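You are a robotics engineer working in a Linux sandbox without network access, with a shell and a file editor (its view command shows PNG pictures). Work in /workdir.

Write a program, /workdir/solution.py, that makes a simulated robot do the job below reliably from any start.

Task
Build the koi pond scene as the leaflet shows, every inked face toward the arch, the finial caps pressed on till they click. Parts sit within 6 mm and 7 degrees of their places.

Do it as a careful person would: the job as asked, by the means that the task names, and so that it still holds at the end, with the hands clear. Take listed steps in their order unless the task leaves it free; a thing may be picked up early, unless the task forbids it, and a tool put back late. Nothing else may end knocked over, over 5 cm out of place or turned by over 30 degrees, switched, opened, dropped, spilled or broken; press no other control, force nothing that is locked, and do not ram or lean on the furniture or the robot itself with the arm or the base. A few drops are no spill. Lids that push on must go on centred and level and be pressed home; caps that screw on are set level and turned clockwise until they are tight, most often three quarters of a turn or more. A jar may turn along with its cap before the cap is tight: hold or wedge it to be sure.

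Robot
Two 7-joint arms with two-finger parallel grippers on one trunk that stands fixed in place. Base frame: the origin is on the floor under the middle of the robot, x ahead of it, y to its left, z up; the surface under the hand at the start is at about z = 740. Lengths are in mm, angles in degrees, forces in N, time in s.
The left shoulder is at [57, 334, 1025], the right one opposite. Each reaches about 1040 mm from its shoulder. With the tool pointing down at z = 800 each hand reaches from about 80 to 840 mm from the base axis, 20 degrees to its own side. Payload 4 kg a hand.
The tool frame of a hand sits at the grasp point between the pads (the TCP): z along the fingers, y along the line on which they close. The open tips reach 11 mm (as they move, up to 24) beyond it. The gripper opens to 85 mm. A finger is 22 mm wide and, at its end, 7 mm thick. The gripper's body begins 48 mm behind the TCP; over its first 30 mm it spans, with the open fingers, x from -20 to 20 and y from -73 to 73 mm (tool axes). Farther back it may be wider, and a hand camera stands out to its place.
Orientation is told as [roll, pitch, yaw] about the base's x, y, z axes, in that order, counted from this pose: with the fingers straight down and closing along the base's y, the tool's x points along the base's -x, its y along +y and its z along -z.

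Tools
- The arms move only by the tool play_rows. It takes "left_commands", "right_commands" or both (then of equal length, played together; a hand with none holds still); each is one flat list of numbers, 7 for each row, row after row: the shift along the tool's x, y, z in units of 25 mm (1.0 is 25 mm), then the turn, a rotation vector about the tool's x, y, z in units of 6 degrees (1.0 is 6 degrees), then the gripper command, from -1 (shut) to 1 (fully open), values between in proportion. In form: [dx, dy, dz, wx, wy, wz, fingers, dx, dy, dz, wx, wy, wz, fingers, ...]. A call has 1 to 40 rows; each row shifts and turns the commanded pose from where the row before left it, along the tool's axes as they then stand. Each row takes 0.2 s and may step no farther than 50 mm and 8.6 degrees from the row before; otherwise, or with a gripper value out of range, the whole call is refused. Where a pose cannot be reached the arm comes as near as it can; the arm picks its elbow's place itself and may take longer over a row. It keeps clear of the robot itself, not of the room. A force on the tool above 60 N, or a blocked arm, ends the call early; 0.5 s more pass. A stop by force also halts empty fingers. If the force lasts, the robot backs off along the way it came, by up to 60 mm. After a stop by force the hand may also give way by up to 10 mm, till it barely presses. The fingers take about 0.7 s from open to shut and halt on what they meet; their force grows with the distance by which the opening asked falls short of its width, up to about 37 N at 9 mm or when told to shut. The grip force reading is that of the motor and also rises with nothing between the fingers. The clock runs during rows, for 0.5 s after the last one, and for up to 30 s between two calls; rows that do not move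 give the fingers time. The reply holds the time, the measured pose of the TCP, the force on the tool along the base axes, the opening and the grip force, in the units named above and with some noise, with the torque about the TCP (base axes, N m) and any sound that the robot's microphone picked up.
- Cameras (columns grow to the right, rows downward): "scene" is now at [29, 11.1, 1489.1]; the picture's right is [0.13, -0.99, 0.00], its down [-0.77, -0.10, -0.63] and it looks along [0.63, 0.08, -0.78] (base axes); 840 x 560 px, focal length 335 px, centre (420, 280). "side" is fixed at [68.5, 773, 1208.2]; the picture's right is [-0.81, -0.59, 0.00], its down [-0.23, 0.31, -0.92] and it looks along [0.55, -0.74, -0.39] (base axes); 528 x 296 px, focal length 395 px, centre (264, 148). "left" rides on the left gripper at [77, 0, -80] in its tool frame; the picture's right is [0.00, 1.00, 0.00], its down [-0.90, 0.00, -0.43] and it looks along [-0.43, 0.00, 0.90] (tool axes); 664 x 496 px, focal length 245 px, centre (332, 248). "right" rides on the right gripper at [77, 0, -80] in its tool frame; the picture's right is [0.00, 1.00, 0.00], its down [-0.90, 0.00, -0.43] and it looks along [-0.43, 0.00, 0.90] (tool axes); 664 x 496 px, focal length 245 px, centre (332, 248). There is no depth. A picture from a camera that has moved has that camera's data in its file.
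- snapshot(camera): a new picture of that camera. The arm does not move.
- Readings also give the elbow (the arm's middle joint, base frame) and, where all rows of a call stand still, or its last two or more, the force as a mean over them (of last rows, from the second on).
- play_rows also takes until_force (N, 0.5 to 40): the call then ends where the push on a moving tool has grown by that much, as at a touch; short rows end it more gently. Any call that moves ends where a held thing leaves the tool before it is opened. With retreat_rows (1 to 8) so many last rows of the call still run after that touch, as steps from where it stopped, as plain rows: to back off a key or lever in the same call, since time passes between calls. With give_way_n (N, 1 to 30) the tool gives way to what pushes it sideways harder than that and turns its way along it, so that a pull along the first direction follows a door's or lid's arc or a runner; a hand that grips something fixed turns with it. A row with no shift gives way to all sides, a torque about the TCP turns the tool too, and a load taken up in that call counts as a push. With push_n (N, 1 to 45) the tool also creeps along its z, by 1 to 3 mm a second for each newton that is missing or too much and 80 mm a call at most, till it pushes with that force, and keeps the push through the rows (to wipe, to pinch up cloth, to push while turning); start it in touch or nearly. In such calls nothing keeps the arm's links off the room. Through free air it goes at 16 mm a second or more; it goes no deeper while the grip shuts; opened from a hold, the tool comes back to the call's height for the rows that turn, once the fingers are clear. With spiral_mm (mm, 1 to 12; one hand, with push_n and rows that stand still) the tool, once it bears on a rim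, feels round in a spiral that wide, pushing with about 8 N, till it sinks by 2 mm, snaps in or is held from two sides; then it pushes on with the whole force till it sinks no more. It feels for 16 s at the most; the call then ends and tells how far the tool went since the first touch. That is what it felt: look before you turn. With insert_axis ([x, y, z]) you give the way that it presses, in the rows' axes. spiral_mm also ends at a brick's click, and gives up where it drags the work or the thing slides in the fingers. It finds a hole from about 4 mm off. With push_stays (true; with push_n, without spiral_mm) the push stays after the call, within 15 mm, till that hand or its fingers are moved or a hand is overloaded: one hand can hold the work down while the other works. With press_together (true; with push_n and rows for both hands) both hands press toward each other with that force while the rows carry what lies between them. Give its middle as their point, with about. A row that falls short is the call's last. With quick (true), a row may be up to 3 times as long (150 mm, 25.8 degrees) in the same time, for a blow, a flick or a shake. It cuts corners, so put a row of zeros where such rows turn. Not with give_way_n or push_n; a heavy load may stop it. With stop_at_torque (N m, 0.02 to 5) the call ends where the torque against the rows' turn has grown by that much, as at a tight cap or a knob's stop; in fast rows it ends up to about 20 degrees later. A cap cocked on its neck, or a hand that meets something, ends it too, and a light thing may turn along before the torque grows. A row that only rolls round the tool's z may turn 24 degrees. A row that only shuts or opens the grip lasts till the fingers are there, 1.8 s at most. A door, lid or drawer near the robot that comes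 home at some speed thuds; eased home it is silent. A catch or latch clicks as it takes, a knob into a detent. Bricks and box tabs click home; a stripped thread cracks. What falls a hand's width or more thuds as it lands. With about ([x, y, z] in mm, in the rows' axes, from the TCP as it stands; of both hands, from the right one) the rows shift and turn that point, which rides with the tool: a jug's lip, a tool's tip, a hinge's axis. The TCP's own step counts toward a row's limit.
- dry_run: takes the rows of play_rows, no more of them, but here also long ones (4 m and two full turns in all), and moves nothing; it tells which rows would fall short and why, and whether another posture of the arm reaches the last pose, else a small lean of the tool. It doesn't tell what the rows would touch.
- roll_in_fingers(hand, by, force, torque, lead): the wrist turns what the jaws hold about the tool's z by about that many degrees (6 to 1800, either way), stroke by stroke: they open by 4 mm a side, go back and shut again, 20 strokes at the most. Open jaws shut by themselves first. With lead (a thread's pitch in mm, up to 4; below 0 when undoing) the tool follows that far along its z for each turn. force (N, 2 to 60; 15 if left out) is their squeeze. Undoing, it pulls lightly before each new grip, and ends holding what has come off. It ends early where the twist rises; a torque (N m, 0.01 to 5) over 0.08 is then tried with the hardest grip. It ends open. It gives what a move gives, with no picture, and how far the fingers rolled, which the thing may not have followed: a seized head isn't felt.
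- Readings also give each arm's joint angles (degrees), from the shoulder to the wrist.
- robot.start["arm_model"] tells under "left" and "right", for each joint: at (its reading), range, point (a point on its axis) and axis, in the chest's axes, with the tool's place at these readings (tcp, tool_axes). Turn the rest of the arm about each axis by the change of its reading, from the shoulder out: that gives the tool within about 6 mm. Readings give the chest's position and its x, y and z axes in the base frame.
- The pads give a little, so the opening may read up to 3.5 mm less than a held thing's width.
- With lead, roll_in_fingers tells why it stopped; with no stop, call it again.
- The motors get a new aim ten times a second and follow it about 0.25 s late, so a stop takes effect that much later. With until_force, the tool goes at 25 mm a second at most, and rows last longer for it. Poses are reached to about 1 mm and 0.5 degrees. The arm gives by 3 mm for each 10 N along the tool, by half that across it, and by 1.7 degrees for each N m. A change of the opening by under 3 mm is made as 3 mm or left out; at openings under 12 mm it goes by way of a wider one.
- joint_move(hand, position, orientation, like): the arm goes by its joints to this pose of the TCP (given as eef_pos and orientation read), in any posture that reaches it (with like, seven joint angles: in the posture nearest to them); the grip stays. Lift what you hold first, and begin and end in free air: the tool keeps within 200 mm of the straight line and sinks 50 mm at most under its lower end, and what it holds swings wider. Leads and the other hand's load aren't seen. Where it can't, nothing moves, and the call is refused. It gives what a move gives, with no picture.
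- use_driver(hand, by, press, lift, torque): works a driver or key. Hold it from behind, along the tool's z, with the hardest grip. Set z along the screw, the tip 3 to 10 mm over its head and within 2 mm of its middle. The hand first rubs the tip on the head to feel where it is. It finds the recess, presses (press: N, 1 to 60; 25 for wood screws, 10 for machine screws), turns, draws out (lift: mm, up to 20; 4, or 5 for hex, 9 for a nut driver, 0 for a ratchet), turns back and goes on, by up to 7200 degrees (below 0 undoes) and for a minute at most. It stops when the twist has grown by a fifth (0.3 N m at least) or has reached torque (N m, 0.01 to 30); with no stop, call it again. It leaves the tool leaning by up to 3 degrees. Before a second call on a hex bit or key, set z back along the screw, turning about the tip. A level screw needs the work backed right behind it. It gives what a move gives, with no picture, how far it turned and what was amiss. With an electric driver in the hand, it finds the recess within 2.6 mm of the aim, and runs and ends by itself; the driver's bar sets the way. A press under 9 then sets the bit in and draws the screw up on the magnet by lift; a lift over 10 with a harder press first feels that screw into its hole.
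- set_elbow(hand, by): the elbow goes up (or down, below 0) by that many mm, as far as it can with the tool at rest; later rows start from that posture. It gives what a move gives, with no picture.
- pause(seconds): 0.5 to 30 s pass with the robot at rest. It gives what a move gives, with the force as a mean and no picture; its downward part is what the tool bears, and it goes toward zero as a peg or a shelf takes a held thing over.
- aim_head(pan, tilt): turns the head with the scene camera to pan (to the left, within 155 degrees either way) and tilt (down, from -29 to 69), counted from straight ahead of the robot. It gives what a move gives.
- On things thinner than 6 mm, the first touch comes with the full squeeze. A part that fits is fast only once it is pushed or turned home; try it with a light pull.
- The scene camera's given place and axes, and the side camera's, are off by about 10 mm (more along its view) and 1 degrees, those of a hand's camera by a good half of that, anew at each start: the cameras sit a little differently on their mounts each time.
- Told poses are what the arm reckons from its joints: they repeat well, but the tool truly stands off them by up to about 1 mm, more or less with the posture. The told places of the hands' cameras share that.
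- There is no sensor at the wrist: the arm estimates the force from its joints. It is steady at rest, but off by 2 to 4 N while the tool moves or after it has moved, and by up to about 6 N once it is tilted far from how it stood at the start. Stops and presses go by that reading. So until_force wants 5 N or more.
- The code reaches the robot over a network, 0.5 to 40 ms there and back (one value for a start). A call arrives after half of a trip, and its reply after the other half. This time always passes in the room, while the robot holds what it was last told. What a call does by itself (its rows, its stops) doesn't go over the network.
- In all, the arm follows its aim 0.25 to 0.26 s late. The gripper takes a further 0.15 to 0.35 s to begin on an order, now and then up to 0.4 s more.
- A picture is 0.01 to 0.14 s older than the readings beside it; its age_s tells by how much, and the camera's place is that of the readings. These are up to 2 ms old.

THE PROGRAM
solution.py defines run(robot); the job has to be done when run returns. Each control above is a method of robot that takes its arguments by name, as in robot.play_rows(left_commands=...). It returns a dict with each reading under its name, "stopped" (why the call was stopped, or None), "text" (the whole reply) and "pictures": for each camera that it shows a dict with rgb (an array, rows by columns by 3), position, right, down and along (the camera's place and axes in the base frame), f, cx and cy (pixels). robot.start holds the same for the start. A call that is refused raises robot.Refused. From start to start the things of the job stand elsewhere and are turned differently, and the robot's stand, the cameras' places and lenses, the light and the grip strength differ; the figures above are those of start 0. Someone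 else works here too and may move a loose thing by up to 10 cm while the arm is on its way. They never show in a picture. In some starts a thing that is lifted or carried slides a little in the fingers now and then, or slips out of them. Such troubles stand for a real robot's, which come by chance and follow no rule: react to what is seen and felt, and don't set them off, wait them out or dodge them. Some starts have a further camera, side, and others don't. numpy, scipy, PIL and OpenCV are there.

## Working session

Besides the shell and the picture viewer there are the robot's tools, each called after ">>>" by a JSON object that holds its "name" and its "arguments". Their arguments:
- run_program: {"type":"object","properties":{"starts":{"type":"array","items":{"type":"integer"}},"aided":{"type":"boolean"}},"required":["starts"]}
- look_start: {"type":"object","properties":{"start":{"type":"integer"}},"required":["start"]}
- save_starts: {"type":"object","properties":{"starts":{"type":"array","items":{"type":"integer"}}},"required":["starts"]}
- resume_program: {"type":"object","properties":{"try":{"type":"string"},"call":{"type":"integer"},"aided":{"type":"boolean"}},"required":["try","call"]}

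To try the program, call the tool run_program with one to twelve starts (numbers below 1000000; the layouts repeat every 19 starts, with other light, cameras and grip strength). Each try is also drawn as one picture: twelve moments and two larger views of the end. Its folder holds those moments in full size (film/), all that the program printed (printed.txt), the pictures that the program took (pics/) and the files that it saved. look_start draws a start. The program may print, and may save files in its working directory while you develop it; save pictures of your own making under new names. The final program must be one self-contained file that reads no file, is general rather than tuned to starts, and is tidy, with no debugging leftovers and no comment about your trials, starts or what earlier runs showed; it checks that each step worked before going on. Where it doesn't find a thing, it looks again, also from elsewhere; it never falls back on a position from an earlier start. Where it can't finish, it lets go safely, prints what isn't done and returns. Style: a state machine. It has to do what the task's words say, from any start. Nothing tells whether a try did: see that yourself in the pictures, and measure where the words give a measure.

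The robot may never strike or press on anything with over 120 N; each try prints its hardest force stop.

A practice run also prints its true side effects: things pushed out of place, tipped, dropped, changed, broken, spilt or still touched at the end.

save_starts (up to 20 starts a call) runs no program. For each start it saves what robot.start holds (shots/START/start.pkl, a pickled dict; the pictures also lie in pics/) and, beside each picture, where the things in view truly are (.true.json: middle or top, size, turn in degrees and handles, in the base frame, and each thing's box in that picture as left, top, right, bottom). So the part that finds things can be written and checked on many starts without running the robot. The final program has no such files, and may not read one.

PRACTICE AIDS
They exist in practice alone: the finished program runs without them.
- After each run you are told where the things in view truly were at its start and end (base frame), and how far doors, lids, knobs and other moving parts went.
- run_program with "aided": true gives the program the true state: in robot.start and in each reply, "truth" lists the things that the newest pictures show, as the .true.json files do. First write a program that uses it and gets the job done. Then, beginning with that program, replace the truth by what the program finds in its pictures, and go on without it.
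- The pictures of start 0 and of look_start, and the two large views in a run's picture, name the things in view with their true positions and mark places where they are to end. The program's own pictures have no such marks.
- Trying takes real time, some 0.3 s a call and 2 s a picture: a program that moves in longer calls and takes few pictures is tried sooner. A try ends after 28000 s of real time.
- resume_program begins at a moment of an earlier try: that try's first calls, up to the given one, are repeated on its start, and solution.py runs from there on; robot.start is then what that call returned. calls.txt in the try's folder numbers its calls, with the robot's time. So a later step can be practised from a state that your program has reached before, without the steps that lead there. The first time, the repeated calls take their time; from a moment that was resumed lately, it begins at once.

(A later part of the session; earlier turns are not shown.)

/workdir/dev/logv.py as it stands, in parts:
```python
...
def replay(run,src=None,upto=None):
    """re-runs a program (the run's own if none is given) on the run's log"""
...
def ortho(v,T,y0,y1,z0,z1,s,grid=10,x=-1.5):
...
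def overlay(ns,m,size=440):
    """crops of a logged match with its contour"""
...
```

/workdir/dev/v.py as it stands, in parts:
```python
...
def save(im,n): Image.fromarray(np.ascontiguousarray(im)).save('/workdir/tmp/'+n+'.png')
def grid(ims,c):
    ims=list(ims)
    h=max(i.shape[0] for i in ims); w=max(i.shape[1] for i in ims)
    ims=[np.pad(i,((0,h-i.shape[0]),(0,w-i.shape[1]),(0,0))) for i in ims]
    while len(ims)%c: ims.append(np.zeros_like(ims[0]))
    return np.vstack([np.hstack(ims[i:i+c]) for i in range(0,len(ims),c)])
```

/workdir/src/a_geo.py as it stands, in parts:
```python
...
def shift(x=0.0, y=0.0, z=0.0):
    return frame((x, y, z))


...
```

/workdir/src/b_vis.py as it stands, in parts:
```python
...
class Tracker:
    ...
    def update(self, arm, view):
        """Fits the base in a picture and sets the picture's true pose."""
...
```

```bash
cd /workdir && cat src/d_parts.py
```

```text
# ---------------------------------------------------------------- finding a part in a picture

INK = dict(beige=(88, 78, 62), sun=(80, 30, 22), blue=(20, 36, 55), teal=(15, 49, 47), green=(36, 58, 41),
           reed=(28, 46, 22), grey=(37, 36, 32), stalk=(68, 73, 69), white=(85, 80, 75), orange=(86, 42, 16),
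           yellow=(88, 68, 17), red=(63, 18, 16), pink=(74, 43, 54), lacquer=(74, 24, 20), peg=(64, 48, 31),
           gold=(74, 56, 14))                 # where the mat is (100, 100, 100)


def likeness(colours, inks):
    """How well colours agree with inks, from 0 to 1; they may be paler, lighter or darker."""
    a, b = colours + 2, np.asarray(inks, np.float32) + 2
    total, usual = a.sum(-1, keepdims=True), b.sum(-1, keepdims=True)
    tint, wanted = a / total - 1 / 3, b / usual - 1 / 3
    depth = norm(wanted, axis=-1)
    share = np.clip((tint * wanted).sum(-1) / depth ** 2, 0.6, 1.25)
    miss = ((tint - share[..., None] * wanted) ** 2).sum(-1) / (0.025 + 0.1 * depth) ** 2
    return np.exp(-0.5 * (miss + (np.log(total / usual)[..., 0] / 0.6) ** 2))


def trace(line, step):
    """Evenly spaced points along a line, with their directions."""
    d = np.diff(line, axis=0)
    ends = np.cumsum(norm(d, axis=1))
    n = max(1, round(ends[-1] / step))
    s = (np.arange(n) + 0.5) * ends[-1] / n
    i = np.searchsorted(ends, s)
    return line[i + 1] - unit(d[i]) * (ends[i] - s)[:, None], unit(d[i])


class Model:
    """A part's looks. A subclass gives `contour(eye)`, `hides(eye, X)`, a `cloud` of points and its main `ink`."""

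    def outline(self, view, pose, hidden):
        """The contour's points in sight: outer and inner points, directions, one-pixel steps outward, inks."""
        eye = put(inv(pose), view.eye)
        X, inner, along, out, inks = self.contour(eye)
        across = unit(np.cross(X - eye, along))
        across *= (np.sign((across * out).sum(1)) * norm(X - eye, axis=1) / view.f)[:, None]
        seen = view.inside(view.project(put(pose, X))) & ~hidden(view, put(pose, X))
        return [a[seen] for a in (X, inner, along, across, inks)]

    def scores(self, view, poses, hidden, gap=1.5, most=400):
        """For each of some like poses, the share of the contour with the right colour within and another without."""
        outline = self.outline(view, poses[len(poses) // 2], hidden)
        X, inner, _, across, inks = (a[::len(a) // most + 1] for a in outline)
        if len(X) < 10:
            return np.zeros(len(poses))
        result = []
        for some in np.array_split(poses, len(poses) // 4000 + 1):
            a, b = (view.colours(put(some, P)) for P in (inner - gap * across, X + gap * across))
            contrast = np.minimum(np.abs(a - b).sum(2) / (0.25 * a.sum(2) + 7), 1)
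            result.append((likeness(a, inks) * contrast).mean(1))
        return np.concatenate(result)

    def score(self, views, pose, hidden):
        return float(np.mean([self.scores(view, pose[None], hidden)[0] for view in views]))

    def refine(self, views, pose, free, hidden):
        """Fits the contour to the edges in the pictures; `free` tells how far it may move along each axis of a twist."""
        start, v = pose, np.zeros(6)
        for reach in (2.5, 1.5, 1.5):
            found = []
            for view in views:
                X, inner, along, across, _ = self.outline(view, pose, hidden)
                if len(X):
                    R = pose[:3, :3].T
                    pixels, n, offset, strength = view.edges(put(pose, X), along @ R, across @ R, reach)
                    rim = np.abs(((X - inner) * across).sum(1)) / (across ** 2).sum(1)
                    found.append((view, X, pixels + offset[:, None] * n, n, np.clip(strength / 20, 0, 1) / (0.2 * reach + 0.5 * rim)))
            if not found:
                break

            def residuals(v):
                T = start @ twist(v * free)
                return np.concatenate([((view.project(put(T, X)) - pixels) * n).sum(1) * weight for view, X, pixels, n, weight in found])
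            v, _ = robust_fit(residuals, v, np.eye(6), 0)
            pose = start @ twist(v * free)
        return pose

    def match(self, views, batches, free, hidden):
        """The best pose out of batches of like poses, refined in all the pictures, and its score."""
        view, leaders = views[0], []
        for poses in batches:
            scores = self.scores(view, poses, hidden, gap=2.2, most=70)
            leaders += [(scores[i], poses[i]) for i in np.argsort(-scores)[:4]]
        leaders.sort(key=lambda leader: -leader[0])
        fitted = [self.refine(views, pose, free, hidden) for _, pose in leaders[:4]]
        return max(((pose, self.score(views, pose, hidden)) for pose in fitted), key=lambda found: found[1])


class Flat(Model):
    """A board, 3 mm thick, whose inked face looks along -x.

    Its outline and the marks on its face are anticlockwise lines of (y, z), each with the ink that lies within.
    """
    HALF = 1.5

    def __init__(self, ink, outline, marks=()):
        self.ink = INK[ink]
        lines = [(name, np.c_[np.zeros(len(line)), line], k < len(outline)) for k, (name, line) in enumerate(outline + list(marks))]
        polygon = np.vstack([line for _, line, rim in lines if rim])
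        self.low, self.high = polygon.min(0) - (self.HALF, 0, 0), polygon.max(0) + (self.HALF, 0, 0)
        step = 3.0 if np.ptp(polygon[:, 1]) > 100 else 2.0
        traced = [(*trace(line, step), INK[name], rim) for name, line, rim in lines if name]
        self.points, self.along = (np.vstack([t[k] for t in traced]) for k in (0, 1))
        self.inks, self.rim = (np.array([t[k] for t in traced for _ in t[0]]) for k in (2, 3))
        self.out = np.cross(self.along, (1, 0, 0))
        self.face = cv2.fillPoly(np.zeros((400, 400), np.uint8), [np.int32(polygon[:, 1:].round() + 200)], 1)
        self.shadow = cv2.dilate(self.face, np.ones((5, 5), np.uint8))
        grid = mesh(0, span(-90, 90, 5), span(-15, 130, 5))
        face = np.vstack([grid[self.within(self.face, grid)], trace(polygon, 4.0)[0]])
        self.cloud = np.vstack([face - (self.HALF, 0, 0), face + (self.HALF, 0, 0)])

    @staticmethod
    def within(mask, X):
        i = np.clip(np.round(X[:, 1:]) + 200, 0, 399).astype(int)
        return mask[i[:, 1], i[:, 0]] > 0

    def hides(self, eye, X):
        behind = (X[:, 0] * eye[0] < 0) & (np.abs(X[:, 0]) > self.HALF + 1)
        t = eye[0] / np.where(behind, eye[0] - X[:, 0], 1)
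        return behind & self.within(self.shadow, eye + t[:, None] * (X - eye))

    def contour(self, eye):
        front = np.array([np.sign(eye[0]) * self.HALF, 0, 0])
        side_shows = self.rim & (((eye - self.points) * self.out).sum(1) > 0)
        return self.points + np.outer(np.where(side_shows, -1, 1), front), self.points + front, self.along, self.out, self.inks


class Solid(Model):
    """A part made of convex bodies, each given by its ink and its corners."""

    def __init__(self, *bodies):
        self.bodies = [(INK[ink], np.array(corners, float)) for ink, corners in bodies]
        self.ink = self.bodies[0][0]
        self.boxes = np.array([(corners.min(0), corners.max(0)) for _, corners in self.bodies])
        self.cloud = np.vstack([box_cloud(box, 5.0) if len(corners) == 8 else corners for box, (_, corners) in zip(self.boxes, self.bodies)])
        self.low, self.high = self.cloud.min(0), self.cloud.max(0)

    def hides(self, eye, X):
        return boxes_hide(self.boxes + [[-1], [1]], eye, X)

    def contour(self, eye):
        axes = np.linalg.svd([(self.low + self.high) / 2 - eye])[2]

        def flat(X):
            q = (X - eye) @ axes.T
            return np.float32(1000 * q[:, 1:] / q[:, :1])
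        hulls = [corners[cv2.convexHull(flat(corners), returnPoints=False)[:, 0]] for _, corners in self.bodies]
        pieces = []
        for (ink, _), hull in zip(self.bodies, hulls):
            X, along = trace(np.vstack([hull, hull[:1]]), np.clip(norm(self.high - self.low) / 50, 1, 4))
            free = np.ones(len(X), bool)
            for other in (flat(other) for other in hulls if other is not hull):
                free &= [cv2.pointPolygonTest(other, (float(u), float(v)), True) < -4 for u, v in flat(X)]
            pieces.append([a[free] for a in (X, X, along, X - hull.mean(0), np.tile(ink, (len(X), 1)))])
        return [np.vstack(a) for a in zip(*pieces)]


# ---------------------------------------------------------------- the kit
# A standing part's frame has its origin in the middle of the tab, level with the top of the board
# that it stands in; x points away from its inked face, y to the left and z up.

TAB = 13.5                                    # how deep the parts stand in their holes
RACK = 3.0                                    # how much lower the racks' tops are than the base's
POST_TOP, PEG_TOP = 115.0, 140.0
BEAM_SIZE = np.array([22.0, 244.0, 16.0])
CAP_RADIUS = 9.7


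def mirrored(points):
    return [(-y, z) for y, z in points[::-1]]


def oval(y, z, a, b, start, end):
    return [(y + a * np.cos(t), z + b * np.sin(t)) for t in np.radians(span(start, end, 15))]


def rings(*levels):
    return [(x, y, z) for radius, z in levels for x, y in oval(0, 0, radius, radius, 0, 345)]


def foot(width, tab):
    """A lower edge, from left to right in y, with its tab."""
    side = [(tab / 2 - 1, -TAB), (tab / 2, 3 - TAB), (tab / 2, 0), (width / 2, 0)]
    return mirrored(side) + side


def sky():
    return Flat('beige', [('beige', foot(172, 120) + oval(0, 100, 86, 25.5, 0, 180) + [(-86, 0)])],
                [('sun', oval(-18.5, 93.5, 19, 19, 30, 360))])


def wave(ink, height, scallops):
    crest = [(86 - 172 * t / scallops, height - 10 * abs(np.sin(np.pi * t))) for t in span(0, scallops, 0.125)]
    return Flat(ink, [(ink, crest[-1:] + foot(172, 120) + crest[:1]), (None, crest)], [(ink, [(y, z - 2.8) for y, z in crest])])


def pebbles():
    ys = span(-80.5, 80.5, 2.3)[::-1]
    tops = [12 + (13 if k % 2 else 10.5) * np.sqrt(np.clip(1 - ((ys - 22 * (k - 3)) / 14.5) ** 2, 0, 1)) for k in range(7)]
    return Flat('grey', [('grey', foot(159, 120) + list(zip(ys, np.max(tops, 0))) + [(-79.5, 0)])])


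def koi(ink, fins, rise, facing):
    body = [(5, 42.9), (14, 44.1), (22, 46.6), (27, 50.1), (28.3, 54.3), (27.4, 58.2), (23, 61.6), (17.4, 63.3), (10.8, 63.7), (4, 63.2)]
    lines = [(ink, body), (fins, [(4, 63.2), (-7.2, 64.6), (-7.9, 55.4)]), (ink, [(-7.9, 55.4), (-17.9, 43.2)]),
             (fins, [(-17.9, 43.2), (-29.2, 42.9), (-23.4, 37.4), (-20.9, 27.1), (-16.7, 37.1)]),
             (ink, [(-16.7, 37.1), (-11.4, 40.1), (-5, 41.9)])]
    lines = [(name, [(y, z + rise) for y, z in line]) for name, line in lines]
    lines += [('stalk', [(-5, 41.9 + rise), (-5, 9.5), (-10, 0)]), (ink, foot(20, 16)), ('stalk', [(10, 0), (5, 9.5), (5, 42.9 + rise)])]
    spots = [(fins, oval(y, z + rise, 3.7, 3.7, 0, 360)) for y, z in ((9.7, 58), (-3.8, 53.5))]
    if facing < 0:
        lines, spots = ([(name, mirrored(line)) for name, line in some[::-1]] for some in (lines, spots))
    return Flat(ink, lines, spots)


def lily():
    petals = [(4, 21), (10.3, 20), (17.3, 23.2), (22, 30.8), (13.4, 31.7), (13.7, 40.8), (5.3, 37.2), (0, 45.8)]
    stem = [(10, 0), (4, 8), (4, 21)]
    return Flat('pink', [('pink', foot(20, 16)), ('reed', stem), ('pink', petals + mirrored(petals[:-1])), ('reed', mirrored(stem))])


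def reed():
    blades = [(15.3, 59), (17.6, 86), (5.3, 49), (4.7, 67), (0, 108.5), (-4.9, 67), (-5.9, 58), (-17.4, 94), (-15.7, 63.5), (-11, 0)]
    return Flat('reed', [('reed', foot(22, 16) + blades)])


def post():
    return Solid(('lacquer', mesh((-7, 7), (-7, 7), (-TAB, POST_TOP))), ('peg', rings((3.75, POST_TOP), (3.75, POST_TOP + 8), (3.75, PEG_TOP - 9), (3.75, PEG_TOP))))


def beam():
    return Solid(('lacquer', mesh((-0.5, 0.5), (-0.5, 0.5), (0, 1)) * BEAM_SIZE))


def cap():
    return Solid(('gold', rings((CAP_RADIUS, 0), (CAP_RADIUS, 7), (CAP_RADIUS, 14), (4, 20))), ('gold', rings((4, 20), (0.7, 26))))


class Part:
    """A part of the kit and its seat in the base's frame.

    A subclass tells how thick it is between the fingers, how deep it goes in, how it may be held, which
    turns about z leave it the same, from where it is watched and along which axes it may slide in the grip.
    """
    turns = (0,)
    rests = ()                                # how it lies on the ground

    def __init__(self, name, model, seat, hole=None):
        self.name, self.model, self.seat, self.hole = name, model, seat, hole
        self.seen = None                      # where it was last seen
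        self.seated = False


def pinch(y, z, lean, side):
    """The tool's pose with its fingertips at (0, y, z), closing along x and leaning toward one side."""
    return shift(0, y, z) @ spin(x=-side * lean) @ spin(z=90 * side) @ DOWN @ shift(z=-TIP)


class Cutout(Part):
    """A flat part that waits in a rack on one side of the base."""
    width, spare, depth, spots = 3.0, 17, TAB, [(225, 30, 0)]
    play = np.array([0, 3, 3, 3, 0, 0])

    def __init__(self, name, model, hole, side, hold, leans):
        super().__init__(name, model, shift(*HOLES[hole][:2]), hole)
        self.side, self.hold, self.leans = side, hold, leans

    def grasps(self, arm):
        return [pinch(*self.hold, lean, arm.side) for lean in self.leans if arm.side == self.side]


class Post(Cutout):
    width, spots = 14.0, [(230, 30, -15)]
    play = np.array([1, 3, 3, 3, 0.2, 0])


class Beam(Part):
    width, spare, depth, spots = BEAM_SIZE[0], 14, PEG_TOP - POST_TOP, [(260, 15, -35), (260, 15, 35)]
    play = np.array([1, 3, 3, 2, 0, 0.4])
    rests = (np.eye(4),)

    def grasps(self, arm):
        return [pinch(0, 2.5 + 11 * np.sin(np.radians(lean)), lean, arm.side) for lean in (10, 20, 0)]


class Cap(Part):
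    width, spare, depth, spots = 2 * CAP_RADIUS, 8, PEG_TOP - POST_TOP - BEAM_SIZE[2], [(190, 12, 0)]
    play = np.array([3, 1, 3, 0.3, 2, 0])
    turns = range(0, 360, 15)
    rests = (shift(z=CAP_RADIUS) @ spin(y=90) @ shift(z=-9),)

    def grasps(self, arm):
        """Across the cap, leaning toward its point; the hand's camera is on either side."""
        grasps = []
        for lean, side in itertools.product((20, 30, 10, 0), (1, -1)):
            along = frame(R=np.array([[0, 0, 1], [0, -side, 0], [side, 0, 0]], float))
            tip = shift(CAP_RADIUS - 1.5 - 11 * np.sin(np.radians(lean)), 0, 2 + 11 * np.cos(np.radians(lean)))
            grasps.append(tip @ spin(y=lean) @ along @ shift(z=-TIP))
        return grasps


def kit():
    """The parts in the leaflet's order."""
    reeds, lilies, posts, caps = reed(), lily(), post(), cap()
    return [Cutout('left reed', reeds, 5, -1, (0, 58), (25, 35, 45, 55)),
            Cutout('right reed', reeds, 6, -1, (0, 62), (5, 12, 20, 28)),
            Cutout('sky', sky(), 0, 1, (8, 98), (20, 28, 36, 10)),
            Cutout('blue wave', wave('blue', 70, 4), 1, 1, (72, 44), (50, 58, 44)),
            Cutout('orange koi', koi('orange', 'white', 18, -1), 7, -1, (0, 66), (15, 25, 35, 45)),
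            Cutout('white koi', koi('white', 'sun', 18, 1), 8, -1, (0, 66), (5, 15, 25, 35)),
            Cutout('teal wave', wave('teal', 52.5, 5), 2, 1, (70, 28), (50, 58, 44)),
            Cutout('yellow koi', koi('yellow', 'white', 0, -1), 9, -1, (0, 48), (15, 25, 35, 45)),
            Cutout('red koi', koi('red', 'white', 0, 1), 10, -1, (0, 48), (5, 15, 25, 35)),
            Cutout('green wave', wave('green', 36.5, 6), 3, 1, (68, 15), (55, 48)),
            Cutout('left lily', lilies, 11, -1, (0, 27), (10, 20, 30, 40)),
            Cutout('right lily', lilies, 12, -1, (0, 27), (5, 15, 25, 35)),
            Cutout('pebbles', pebbles(), 4, 1, (62, 9), (25, 35, 15)),
            Post('left post', posts, 13, -1, (0, 80), (15, 25, 35, 45)),
            Post('right post', posts, 14, -1, (0, 80), (5, 15, 25)),
            Beam('beam', beam(), shift(SOCKETS[0][0], 0, POST_TOP)),
            Cap('left cap', caps, shift(*SOCKETS[0], POST_TOP + BEAM_SIZE[2])),
            Cap('right cap', caps, shift(*SOCKETS[1], POST_TOP + BEAM_SIZE[2]))]
```

```bash
cd /workdir && cat dev/rec.py dev/logv.py dev/mk.py dev/v.py; ls runs; ls start0/pics
```

```text
# ---- development recorder
import pickle as _pk, time as _tm, sys as _sys, traceback as _tb
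np.set_printoptions(precision=2, suppress=True, linewidth=200)
class Rec:
    def __init__(s, robot):
        s.r = robot; s.start = robot.start; s.Refused = robot.Refused; s.f = open('log.pkl', 'wb'); s.n = 0; s.t = 0; s.c = 0
        _pk.dump(('start', {}, {k: v for k, v in robot.start.items() if k != 'pictures'}), s.f)
    def __getattr__(s, name):
        def f(**kw):
            s.c += 1
            try: r = getattr(s.r, name)(**kw)
            except s.r.Refused as e:
                _pk.dump((name, kw, str(e)), s.f); raise
            s.t = r.get('time_s', s.t); q = dict(r)
            if name == 'snapshot':
                s.n += 1
                q['pictures'] = {c: {**p, 'rgb': cv2.imencode('.png', np.asarray(p['rgb']))[1]} for c, p in r['pictures'].items()}
            _pk.dump((name, kw, q), s.f); s.f.flush()
            return r
        return f
_LOG = [None]; _J = [None]; _MATCHES = []; _T0 = _tm.time()
def note(*a):
    r = _J[0].rig.robot
    print('%4d %6.1f' % (r.c, r.t), *a, file=_LOG[0]); _LOG[0].flush()
def rel(T):
    D = inv(_J[0].scene.base) @ T; return np.r_[D[:3, 3], turn_of(D)]
def _hook(cls, name, after=None, before=None):
    f = getattr(cls, name)
    def g(self, *a, **k):
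        if before: before(self, *a, **k)
        r = f(self, *a, **k)
        if after: after(self, r, *a, **k)
        return r
    g.__name__ = name; setattr(cls, name, g)
def _m(self, r, views, *a, **k):
    J = _J[0]; n = [p.name for p in J.scene.parts if p.model is self][0].split('left ')[-1]
    _MATCHES.append((J.rig.robot.n, self, views, r[0], r[1], a[-1], n)); note('    match', n, len(views), '%.2f' % r[1], rel(r[0]))
    if len(_MATCHES) > 3 and not _KEEP: del _MATCHES[0]
_KEEP = False
def _look(self, r):
    t = self.rig.tracker; r.n = self.rig.robot.n
    note('  look', self.name, '#%d' % r.n, t.support, t.expected, t.x[38:], 'err', put(self.error, self.told[:3, 3]) - self.told[:3, 3], 'q', self.read('joint angles').round().astype(int))
def _call(self, r, tool, **k):
    t = r['text']; snd = [l for l in t.split('\n') if 'sound' in l.lower() or 'heard' in l.lower() or 'click' in l.lower() or 'thud' in l.lower()]
    h = k.get('hand') or ('left' if 'left_commands' in k else 'right')
    if r['stopped'] or snd or tool == 'joint_move' or 'push_n' in k or 'until_force' in k:
        note('   ', tool, h, {a: b for a, b in k.items() if 'commands' not in a and a not in ('position', 'orientation', 'like', 'hand')}, str(r['stopped'])[:90], snd, 'F', r[h + '_wrist_force'], 'op', r[h + '_opening'], 'q', np.round(r[h + '_joint angles']).astype(int))
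def _grip(self, r, w):
    if w < 80: note('    grip', self.name, w, self.opening, self.read('grasp_force'))
def _state(n):
    def b(self, *a):
        x = ''
        if self.scene.held is not None and self.about is not None:
            D = inv(self.seat) @ self.scene.pose(self.part); x = np.r_[D[:3, 3], turn_of(D)]
        note(n.upper(), self.part.name if self.part else '', *a, x, 'real %d' % (_tm.time() - _T0))
    _hook(Job, n, before=b)
def _plan(self, r):
    if r == self.pick: note('  plan', self.arm.name, 'about', self.about, 'grasp', self.grasp[:3, 3], self.grasp[:3, 2], self.grasp[:3, 0])
def _gauge(self, r, *a, **k):
    D = inv(self.scene.grasp @ inv(self.grasp)); E = inv(self.seat) @ self.scene.pose(self.part)
    note('  gauge slide', np.r_[D[:3, 3], turn_of(D)], 'at', np.r_[E[:3, 3], turn_of(E)])
def _route(self, r, arm, goal, *a, **k):
    if r is None: note('    no route', arm.name, rel(goal)[:3] if arm.rig.tracker.placed else '', 'slack %.0f' % arm.slack(goal))
_hook(Model, 'match', _m); _hook(Arm, 'look', _look); _hook(Rig, 'call', _call); _hook(Arm, 'grip', _grip); _hook(Job, 'plan', _plan); _hook(Job, 'gauge', _gauge); _hook(Pilot, 'route', _route)
for _n in 'find_base survey search locate pick carry align insert release recover finish check inspect press fetch set_down hand_over'.split():
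    if hasattr(Job, _n): _state(_n)
def setup(job): pass
def run(robot):
    _LOG[0] = open('notes.txt', 'w'); job = _J[0] = Job(Rec(robot)); setup(job)
    try: main(job)
    except Exception: _tb.print_exc(file=_LOG[0]); _LOG[0].flush(); print(_tb.format_exc()[-600:])
def main(job): job.run()
import pickle, cv2, numpy as np, glob, io, contextlib, os
def readlog(run):
    out=[]
    with open(glob.glob('/workdir/runs/%s/log.pkl'%run)[0],'rb') as f:
        while True:
            try: out.append(pickle.load(f))
            except Exception: break
    return out
def pic(e):
    p=dict(list(e[2]['pictures'].values())[0]); p['rgb']=cv2.imdecode(p['rgb'],1); return p
class End(BaseException): pass
class Replay:
    """strict: replays calls in order"""
    class Refused(Exception): pass
    def __init__(s,run,upto=None):
        s.log=readlog(run)[:upto]; s.start=s.log[0][2]; s.c=0; s.t=0; s.n=0
    def __getattr__(s,name):
        def f(**kw):
            if s.c+1>=len(s.log): raise End()
            e=s.log[s.c+1]
            if e[0]!=name: print('DIVERGED',s.c+1,e[0],name); raise End()
            s.c+=1
            if isinstance(e[2],str): raise s.Refused(e[2])
            r=dict(e[2]); s.t=r.get('time_s',s.t)
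            if name=='snapshot': r['pictures']={kw['camera']:pic(e)}; s.n+=1
            return r
        return f
def source(job=None):
    return ''.join(open(f).read() for f in sorted(glob.glob('/workdir/src/*.py')))+open('/workdir/dev/rec.py').read()+(open('/workdir/dev/'+job).read() if job else '')
def replay(run,src=None,upto=None):
    """re-runs a program (the run's own if none is given) on the run's log"""
    ns={}; os.chdir('/workdir/tmp'); exec(compile(src or open(glob.glob('/workdir/runs/%s/solution.py'%run)[0]).read(),'sol','exec'),ns)
    views=[]; V=ns['View']; init=V.__init__
    def hook(self,p): init(self,p); views.append(self)
    V.__init__=hook; ns['Rec']=lambda r:r; ns['_KEEP']=True
    try: ns['run'](Replay(run,upto))
    except End: pass
    os.chdir('/workdir/dev')
    return ns,views,ns['_J'][0]
def ortho(v,T,y0,y1,z0,z1,s,grid=10,x=-1.5):
    ys=y1-np.arange(int((y1-y0)*s))/s; zs=z1-np.arange(int((z1-z0)*s))/s
    Y,Z=np.meshgrid(ys,zs); X=np.stack([Y*0+x,Y,Z],-1)@T[:3,:3].T+T[:3,3]
    im=v.pick(v.project(X),method=cv2.INTER_CUBIC)
    im=np.clip(255*(np.clip(im,0,255)/255)**.7,0,255).astype(np.uint8)
    if grid:
        for y in range(int(np.ceil(y0/grid))*grid,int(y1)+1,grid):
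            for z in range(int(np.ceil(z0/grid))*grid,int(z1)+1,grid):
                cv2.circle(im,(int(round((y1-y)*s)),int(round((z1-z)*s))),2,(0,255,255) if y==0 or z==0 else (255,0,255),-1)
    return im
def pics(run):
    return [pic(e)['rgb'] for e in readlog(run) if e[0]=='snapshot']
def overlay(ns,m,size=440):
    """crops of a logged match with its contour"""
    n,model,views,T,sc,hid,name=m; out=[]
    for v in views:
        px=v.project(ns['put'](T,model.cloud)); c=(px.min(0)+px.max(0))/2; r=max(np.ptp(px,axis=0).max()*.62,45); k=size/2/r
        M=np.array([[-k,0,size/2+k*c[0]],[0,-k,size/2+k*c[1]]])
        im=cv2.warpAffine(v.rgb,M,(size,size),flags=cv2.INTER_CUBIC); im=np.clip(255*(np.clip(im,0,255)/255)**.75,0,255).astype(np.uint8)
        for q in v.project(ns['put'](T,model.outline(v,T,lambda v,X:np.any([ns['boxes_hide'](b,ns['put'](u,v.eye),ns['put'](u,X)) for u,b in v.hands],0))[0])): cv2.circle(im,tuple(np.int32((M@np.r_[q,1]).round())),1,(0,255,255),-1)
        cv2.putText(im,'#%d %s %.2f'%(getattr(v,'n',0),name,sc),(4,16),0,.55,(255,0,255),2); out.append(im)
    return out
import sys; sys.path.insert(0,'/workdir/dev')
from logv import source
s=source(sys.argv[1] if len(sys.argv)>1 else None); compile(s,'s','exec'); open('/workdir/solution.py','w').write(s)
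import pickle, numpy as np, cv2, sys, json
from PIL import Image
def load(p):
    d=pickle.load(open(p,'rb')); return list(d['pictures'].values())[0]
def loadpng(p):
    d=json.load(open(p[:-4]+'.json')); d={k:(np.array(v) if isinstance(v,list) else v) for k,v in d.items()}
    d['rgb']=np.array(Image.open(p).convert('RGB')); return d
def up(im,s): return cv2.resize(im,None,fx=s,fy=s,interpolation=cv2.INTER_CUBIC)
def save(im,n): Image.fromarray(np.ascontiguousarray(im)).save('/workdir/tmp/'+n+'.png')
def grid(ims,c):
    ims=list(ims)
    h=max(i.shape[0] for i in ims); w=max(i.shape[1] for i in ims)
    ims=[np.pad(i,((0,h-i.shape[0]),(0,w-i.shape[1]),(0,0))) for i in ims]
    while len(ims)%c: ims.append(np.zeros_like(ims[0]))
    return np.vstack([np.hstack(ims[i:i+c]) for i in range(0,len(ims),c)])
002_start0
003_start0
004_start0
005_start0
005_start19
006_start0
007_start0
008_start0
008_start12
008_start17
008_start9
000_left.json
000_left.png
000_right.json
000_right.png
000_scene.json
000_scene.png
000_side.json
000_side.png
```

View /workdir/start0/pics/000_scene.png

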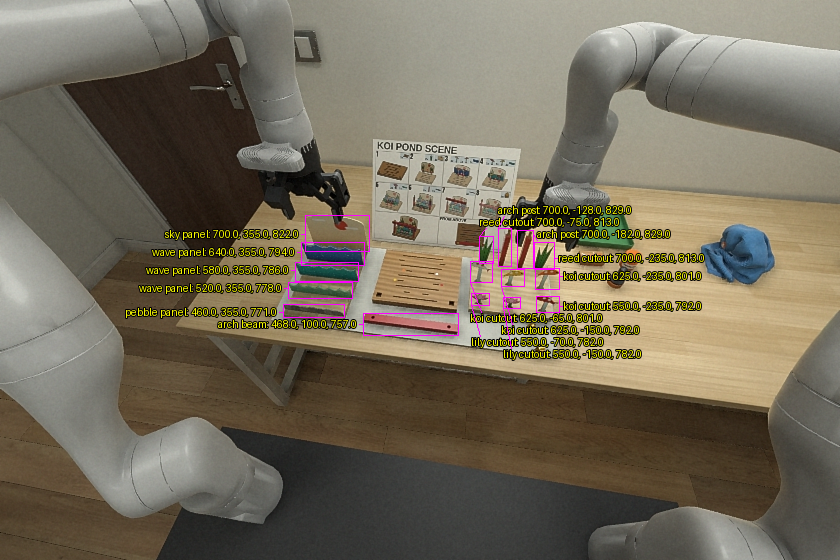

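>>> {"name": "run_program", "arguments": {"starts": [0]}}

```text
start 0: the program ran to its end; ended at 104 s after 94 calls; force stops 0; side effects: pond post1 is still touched; picture: runs/009_start0/film.png
truly, at the start (base frame, mm): sky panel middle [700.0, 355.0, 822.0], turned -90.0 degrees; reed cutout middle [700.0, -75.0, 813.0], turned -90.0 degrees; reed cutout middle [700.0, -235.0, 813.0], turned -90.0 degrees; wave panel middle [640.0, 355.0, 794.0], turned -90.0 degrees; koi cutout middle [625.0, -235.0, 801.0], turned -90.0 degrees; koi cutout middle [625.0, -65.0, 801.0], turned -90.0 degrees; wave panel middle [580.0, 355.0, 786.0], turned -90.0 degrees; koi cutout middle [625.0, -150.0, 792.0], turned -90.0 degrees; koi cutout middle [550.0, -235.0, 792.0], turned -90.0 degrees; wave panel middle [520.0, 355.0, 778.0], turned -90.0 degrees; lily cutout middle [550.0, -70.0, 782.0], turned -90.0 degrees; lily cutout middle [550.0, -150.0, 782.0], turned -90.0 degrees; pebble panel middle [460.0, 355.0, 771.0], turned -90.0 degrees; arch post middle [700.0, -128.0, 829.0], turned -90.0 degrees; arch post middle [700.0, -182.0, 829.0], turned -90.0 degrees; arch beam middle [468.0, 100.0, 757.0], turned -90.0 degrees
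truly, at the end (base frame, mm): sky panel middle [700.0, 355.0, 822.0], turned -90.0 degrees; reed cutout middle [700.0, -75.0, 813.0], turned -90.0 degrees; reed cutout middle [700.0, -235.0, 813.0], turned -90.0 degrees; wave panel middle [640.0, 355.0, 794.0], turned -90.0 degrees; koi cutout middle [625.0, -235.0, 801.0], turned -90.0 degrees; koi cutout middle [625.0, -65.0, 801.0], turned -90.0 degrees; wave panel middle [580.0, 355.0, 786.0], turned -90.0 degrees; koi cutout middle [625.0, -150.0, 792.0], turned -90.0 degrees; koi cutout middle [550.0, -235.0, 792.0], turned -90.0 degrees; wave panel middle [520.0, 355.0, 778.0], turned -90.0 degrees; lily cutout middle [550.0, -70.0, 782.0], turned -90.0 degrees; lily cutout middle [550.0, -150.0, 782.0], turned -90.0 degrees; pebble panel middle [460.0, 355.0, 771.0], turned -90.0 degrees; arch post middle [700.0, -128.0, 829.0], turned -90.0 degrees; arch post middle [539.0, 199.0, 855.0], turned -90.0 degrees; arch beam middle [468.0, 100.0, 757.0], turned -90.0 degrees
the left post is not seen in the fingers
```

```bash
cd /workdir && cat runs/009_start0/notes.txt
```

```text
   0    0.0 FIND_BASE   real 0
   2    3.7     joint_move left {} None [] F [-1.5, 0.6, 0.6] op 85.1 q [ -79   24 -100   98   27   78  156]
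   4    8.4     joint_move right {} None [] F [0.5, 0.1, 1.2] op 85.1 q [-77  13 -83 106  15  63 169]
   8   11.8   look right #1 0 0 [0. 0. 0. 0.] err [0. 0. 0.] q [ 14  38 -56  62  31  94 119]
   8   11.8 SURVEY   real 13
  12   15.4   look right #2 279 300 [614.75 101.49 768.32  -0.07] err [ 0.47 -0.08  0.52] q [ 28  60 -47  40  41  89 123]
  16   18.5   look right #3 261 300 [615.02 100.13 767.37  -0.09] err [0.25 0.35 0.34] q [  0  49 -63  86  52  55 158]
  20   22.2   look right #4 283 300 [615.19  99.54 768.99  -0.04] err [0.07 0.37 0.14] q [-15  21 -59 107  40  52 118]
  20   22.2     match post 1 0.86 [  83.74 -228.11   -3.      0.      0.      0.  ]
  20   22.2     match post 1 0.78 [  78.41 -281.49   -3.      0.      0.      0.  ]
  20   22.2     match lily 1 0.70 [ -64.91 -249.95   -3.      0.      0.      0.  ]
  20   22.2     match lily 1 0.69 [ -64.82 -169.9    -3.      0.      0.      0.  ]
  20   22.2     match red koi 1 0.73 [ -65.15 -334.92   -3.      0.      0.      0.  ]
  20   22.2     match yellow koi 1 0.59 [   9.75 -249.91   -3.      0.      0.      0.  ]
  20   22.2     match white koi 1 0.74 [   9.96 -164.96   -3.      0.      0.      0.  ]
  20   22.2     match orange koi 1 0.63 [   9.94 -334.96   -3.      0.      0.      0.  ]
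  20   22.2     match reed 1 0.56 [  80.24 -176.14   -3.      0.      0.      0.  ]
  20   22.2     match reed 1 0.41 [  83.57 -334.47   -3.      0.      0.      0.  ]
  24   26.4   look right #5 274 294 [614.95  99.72 767.92  -0.04] err [0.15 0.42 0.17] q [-32  23 -60 121  54  25 134]
  24   26.4     match reed 1 0.43 [  83.48 -334.68   -3.      0.      0.      0.  ]
  28   30.1   look right #6 297 300 [614.96  99.81 767.89  -0.02] err [-0.13  0.12  0.29] q [ 28  44 -35 100  82  42  80]
  32   32.9   look right #7 286 300 [614.85 100.03 768.12  -0.01] err [-0.26  0.57  0.2 ] q [ 44  55 -32  65  59  73  74]
  36   37.3   look right #8 262 266 [614.95 100.13 769.15  -0.05] err [0.09 0.28 1.07] q [-14  68 -64  76  13  39  68]
  40   40.7   look right #9 293 293 [614.96 100.19 769.11  -0.06] err [-0.01  0.78  0.7 ] q [ 19  60 -40  46  23  72  46]
  46   48.5   look left #10 274 300 [614.95 100.23 769.07  -0.05] err [-0.09 -0.01  0.14] q [ -2  48 -58  74  42  77 126]
  50   52.8   look left #11 258 300 [615.27  99.93 769.    -0.09] err [-0.16 -0.56  0.51] q [-34  50 -78 101  55  54 171]
  54   56.0   look left #12 270 300 [615.48  99.63 768.9   -0.1 ] err [ 0.54 -0.39  0.63] q [-66  26 -85 115  42  49 143]
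  54   56.0     match pebbles 1 0.92 [-155.37  255.08   -3.      0.      0.      0.  ]
  54   56.0     match green wave 1 0.80 [-95.33 254.84  -3.     0.     0.     0.  ]
  54   56.0     match teal wave 1 0.81 [-35.47 255.    -3.     0.     0.     0.  ]
  54   56.0     match blue wave 1 0.80 [ 24.19 255.08  -3.     0.     0.     0.  ]
  54   56.0     match sky 1 0.73 [ 84.9  255.29  -3.     0.     0.     0.  ]
  58   61.2   look left #13 280 300 [615.82  99.36 768.67  -0.13] err [ 1.53 -2.12  1.81] q [ -6  38 -48 124 107  35  70]
  62   64.1   look left #14 269 300 [615.73  99.52 768.58  -0.11] err [ 0.75 -1.18  1.32] q [ 16  42 -45 102  71  61  63]
  66   69.3   look left #15 264 267 [615.31 100.04 768.3   -0.05] err [-0.31  0.23  1.26] q [-37  71 -70  80  17  53  77]
  70   72.0   look left #16 290 294 [615.26 100.17 768.21  -0.04] err [-0.53  0.62  0.84] q [ -9  54 -52  70  29  66  52]
  72   75.5 LOCATE left post  real 89
  76   79.5   look right #17 108 123 [615.34 100.21 768.16  -0.03] err [0.05 0.34 0.17] q [-14  44 -56  86  54  57 125]
  76   79.5     match post 1 0.71 [  88.23 -281.9    -2.17    0.      0.     -0.07]
  76   79.5   plan right about 0 grasp [  0.    -6.21 103.18] [ 0.    0.26 -0.97] [-0.    0.97  0.26]
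  76   79.5 PICK left post  real 93
  81   88.2     play_rows right {'until_force': 12} None [] F [0.2, -0.6, 0.0] op 31.7 q [-10  62 -45  52  25  73  69]
  82   89.5     grip right 0 13.9 37.1
  83   90.8 CARRY left post [ 162.75 -380.03   19.84   -0.1     0.22   -0.14] real 105
  88   99.3 ALIGN left post [ 0.28  0.22 23.38 -0.18  0.1  -0.18] real 118
  90  100.3   look right #18 57 84 [615.32 100.04 768.16  -0.03] err [0.13 0.68 0.25] q [ 30  61 -40  46  27  70  34]
  94  104.0   look left #19 221 273 [615.31 100.11 768.12  -0.04] err [1.01 0.05 1.11] q [-40  29 -74 131  75  34 106]
  94  104.0     match post 2 0.31 [-75.73  99.04  23.03  -0.18   0.08  -0.16]
  94  104.0     match post 2 0.31 [-75.72  99.02  22.93  -0.21   0.07  -0.16]
  94  104.0 RECOVER left post the left post is not seen in the fingers [-0.12  0.49 23.4  -0.27  0.1  -0.16] real 126
```

View /workdir/runs/009_start0/film.png

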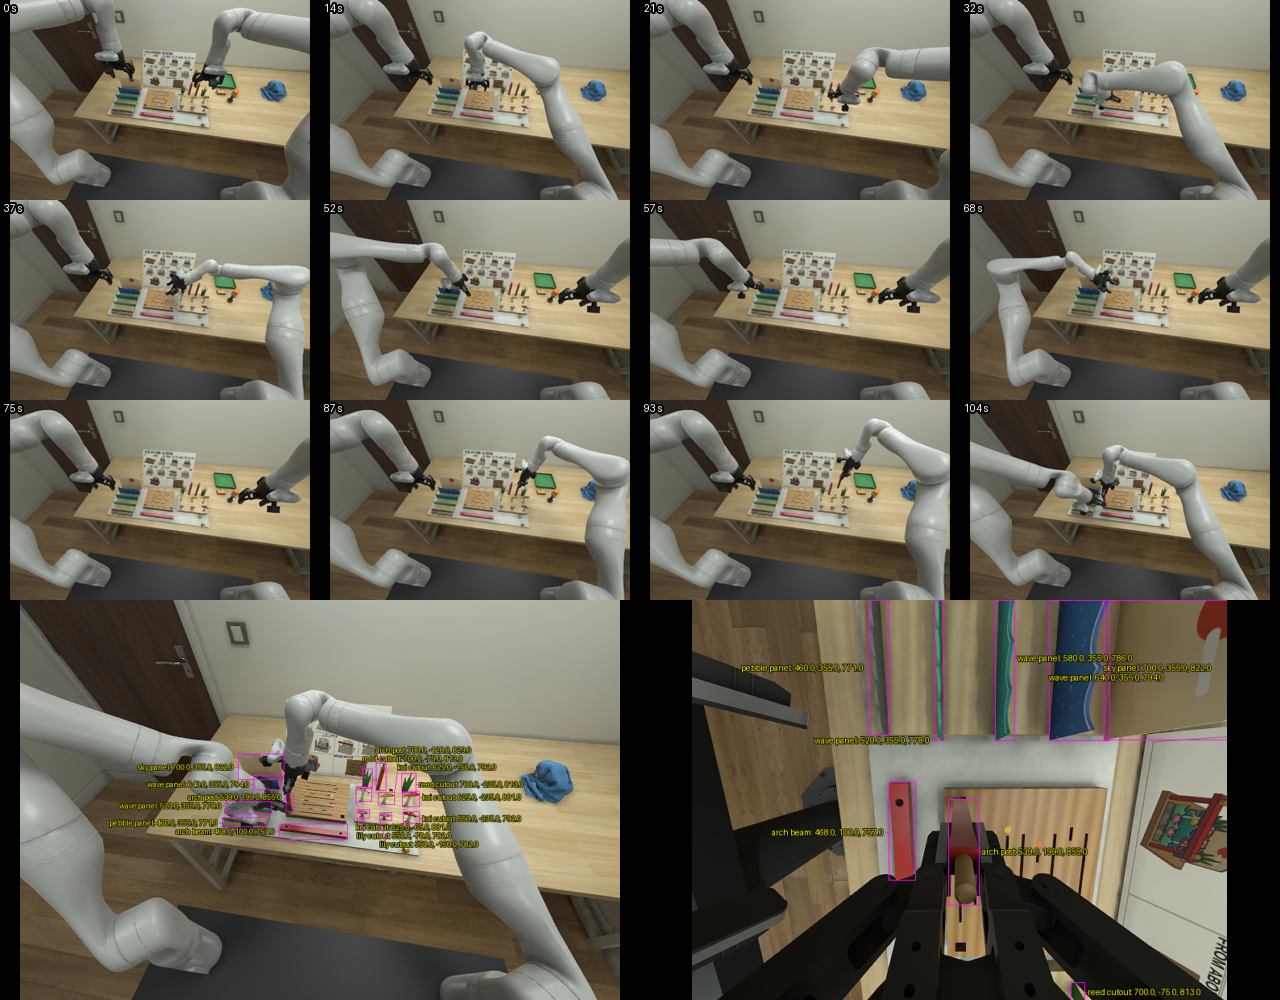

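```bash
cd /workdir/dev && cat > ov.py <<'E'
import sys; from logv import *; from v import *
run=sys.argv[1]; sel=sys.argv[2] if len(sys.argv)>2 else '-6:'
ns,views,job=replay(run)
M=ns['_MATCHES']; ms=eval('M[%s]'%sel) if ':' in sel else [m for m in M if m[0] in eval(sel+',')]
ims=[i for m in ms for i in overlay(ns,m)]
save(grid(ims,min(4,len(ims))),'ov')
E
time python ov.py '009*' -3:
```

```text
the left post is not seen in the fingers
real	0m10.537s
user	0m12.018s
sys	0m0.256s
```

View /workdir/tmp/ov.png

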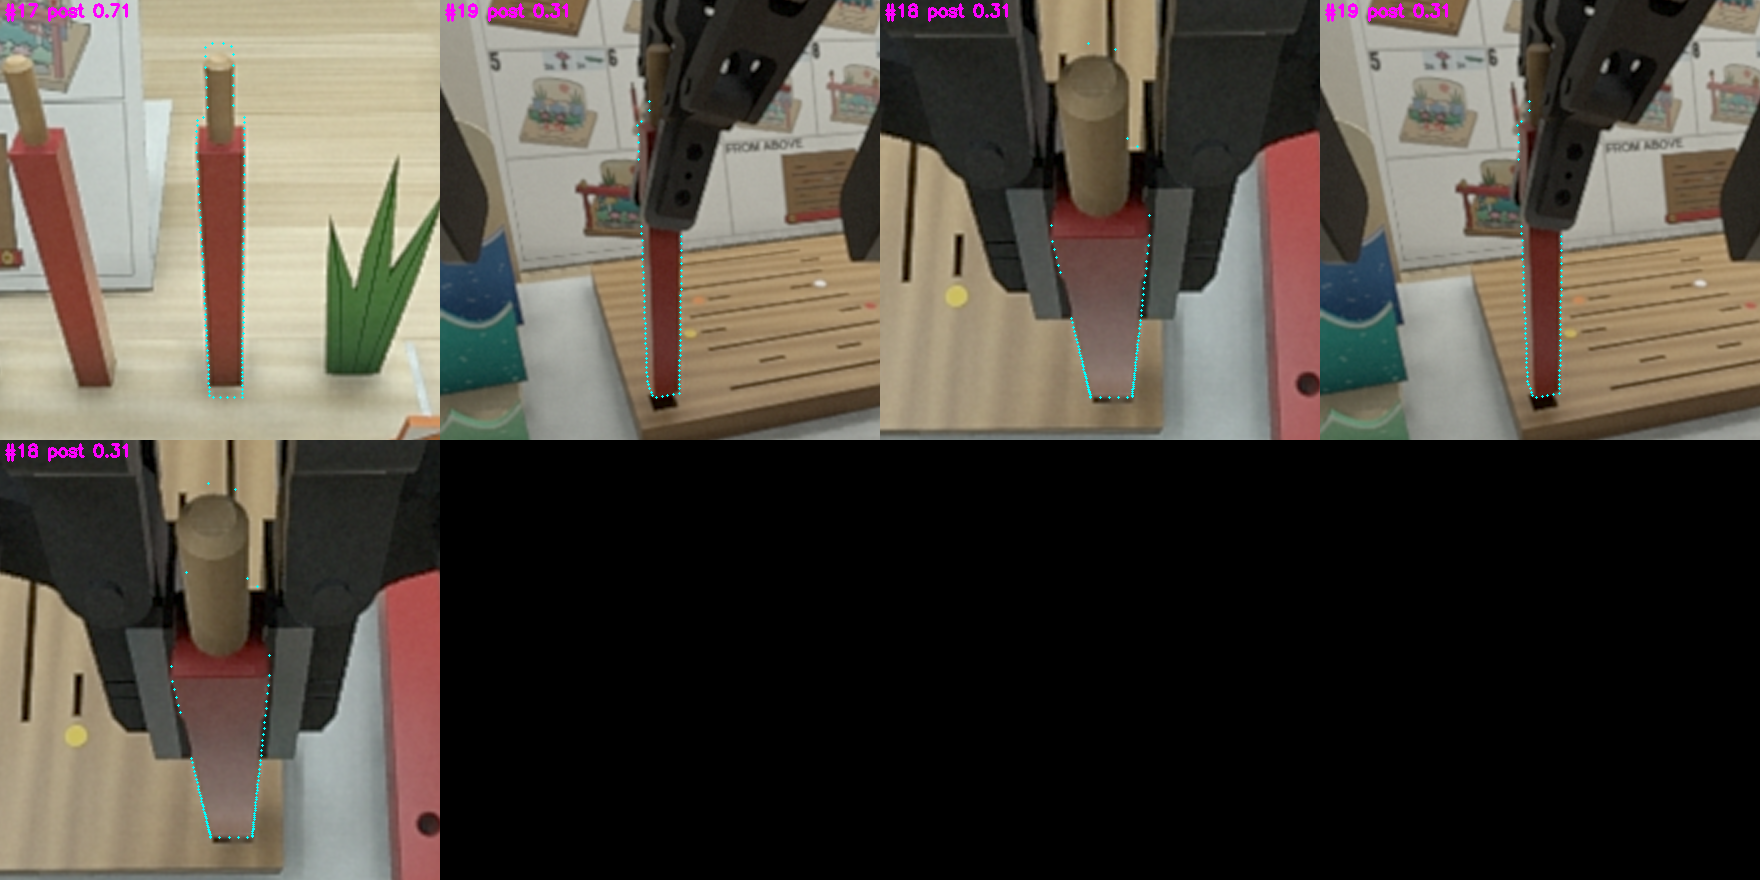

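```bash
cd /workdir/dev && cat > t8.py <<'E'
from logv import *; from v import *
ns,views,job=replay('009*'); globals().update({k:ns[k] for k in 'shift put frame spin inv'.split()})
B=job.scene.base; ims=[]
for n,y in (17,-282),(17,-228),(5,-282),(5,-228),(4,-228):
    v=views[n-1]; T=B@shift(85,y,-3)
    for x in (-7,0):
        ims.append(np.vstack([ortho(v,T,-14,14,95,150,7,5,x=x),ortho(v,T,-14,14,-10,20,7,5,x=x)]))
save(grid(ims,10),'a')
E
python t8.py
```

```text
the left post is not seen in the fingers
```

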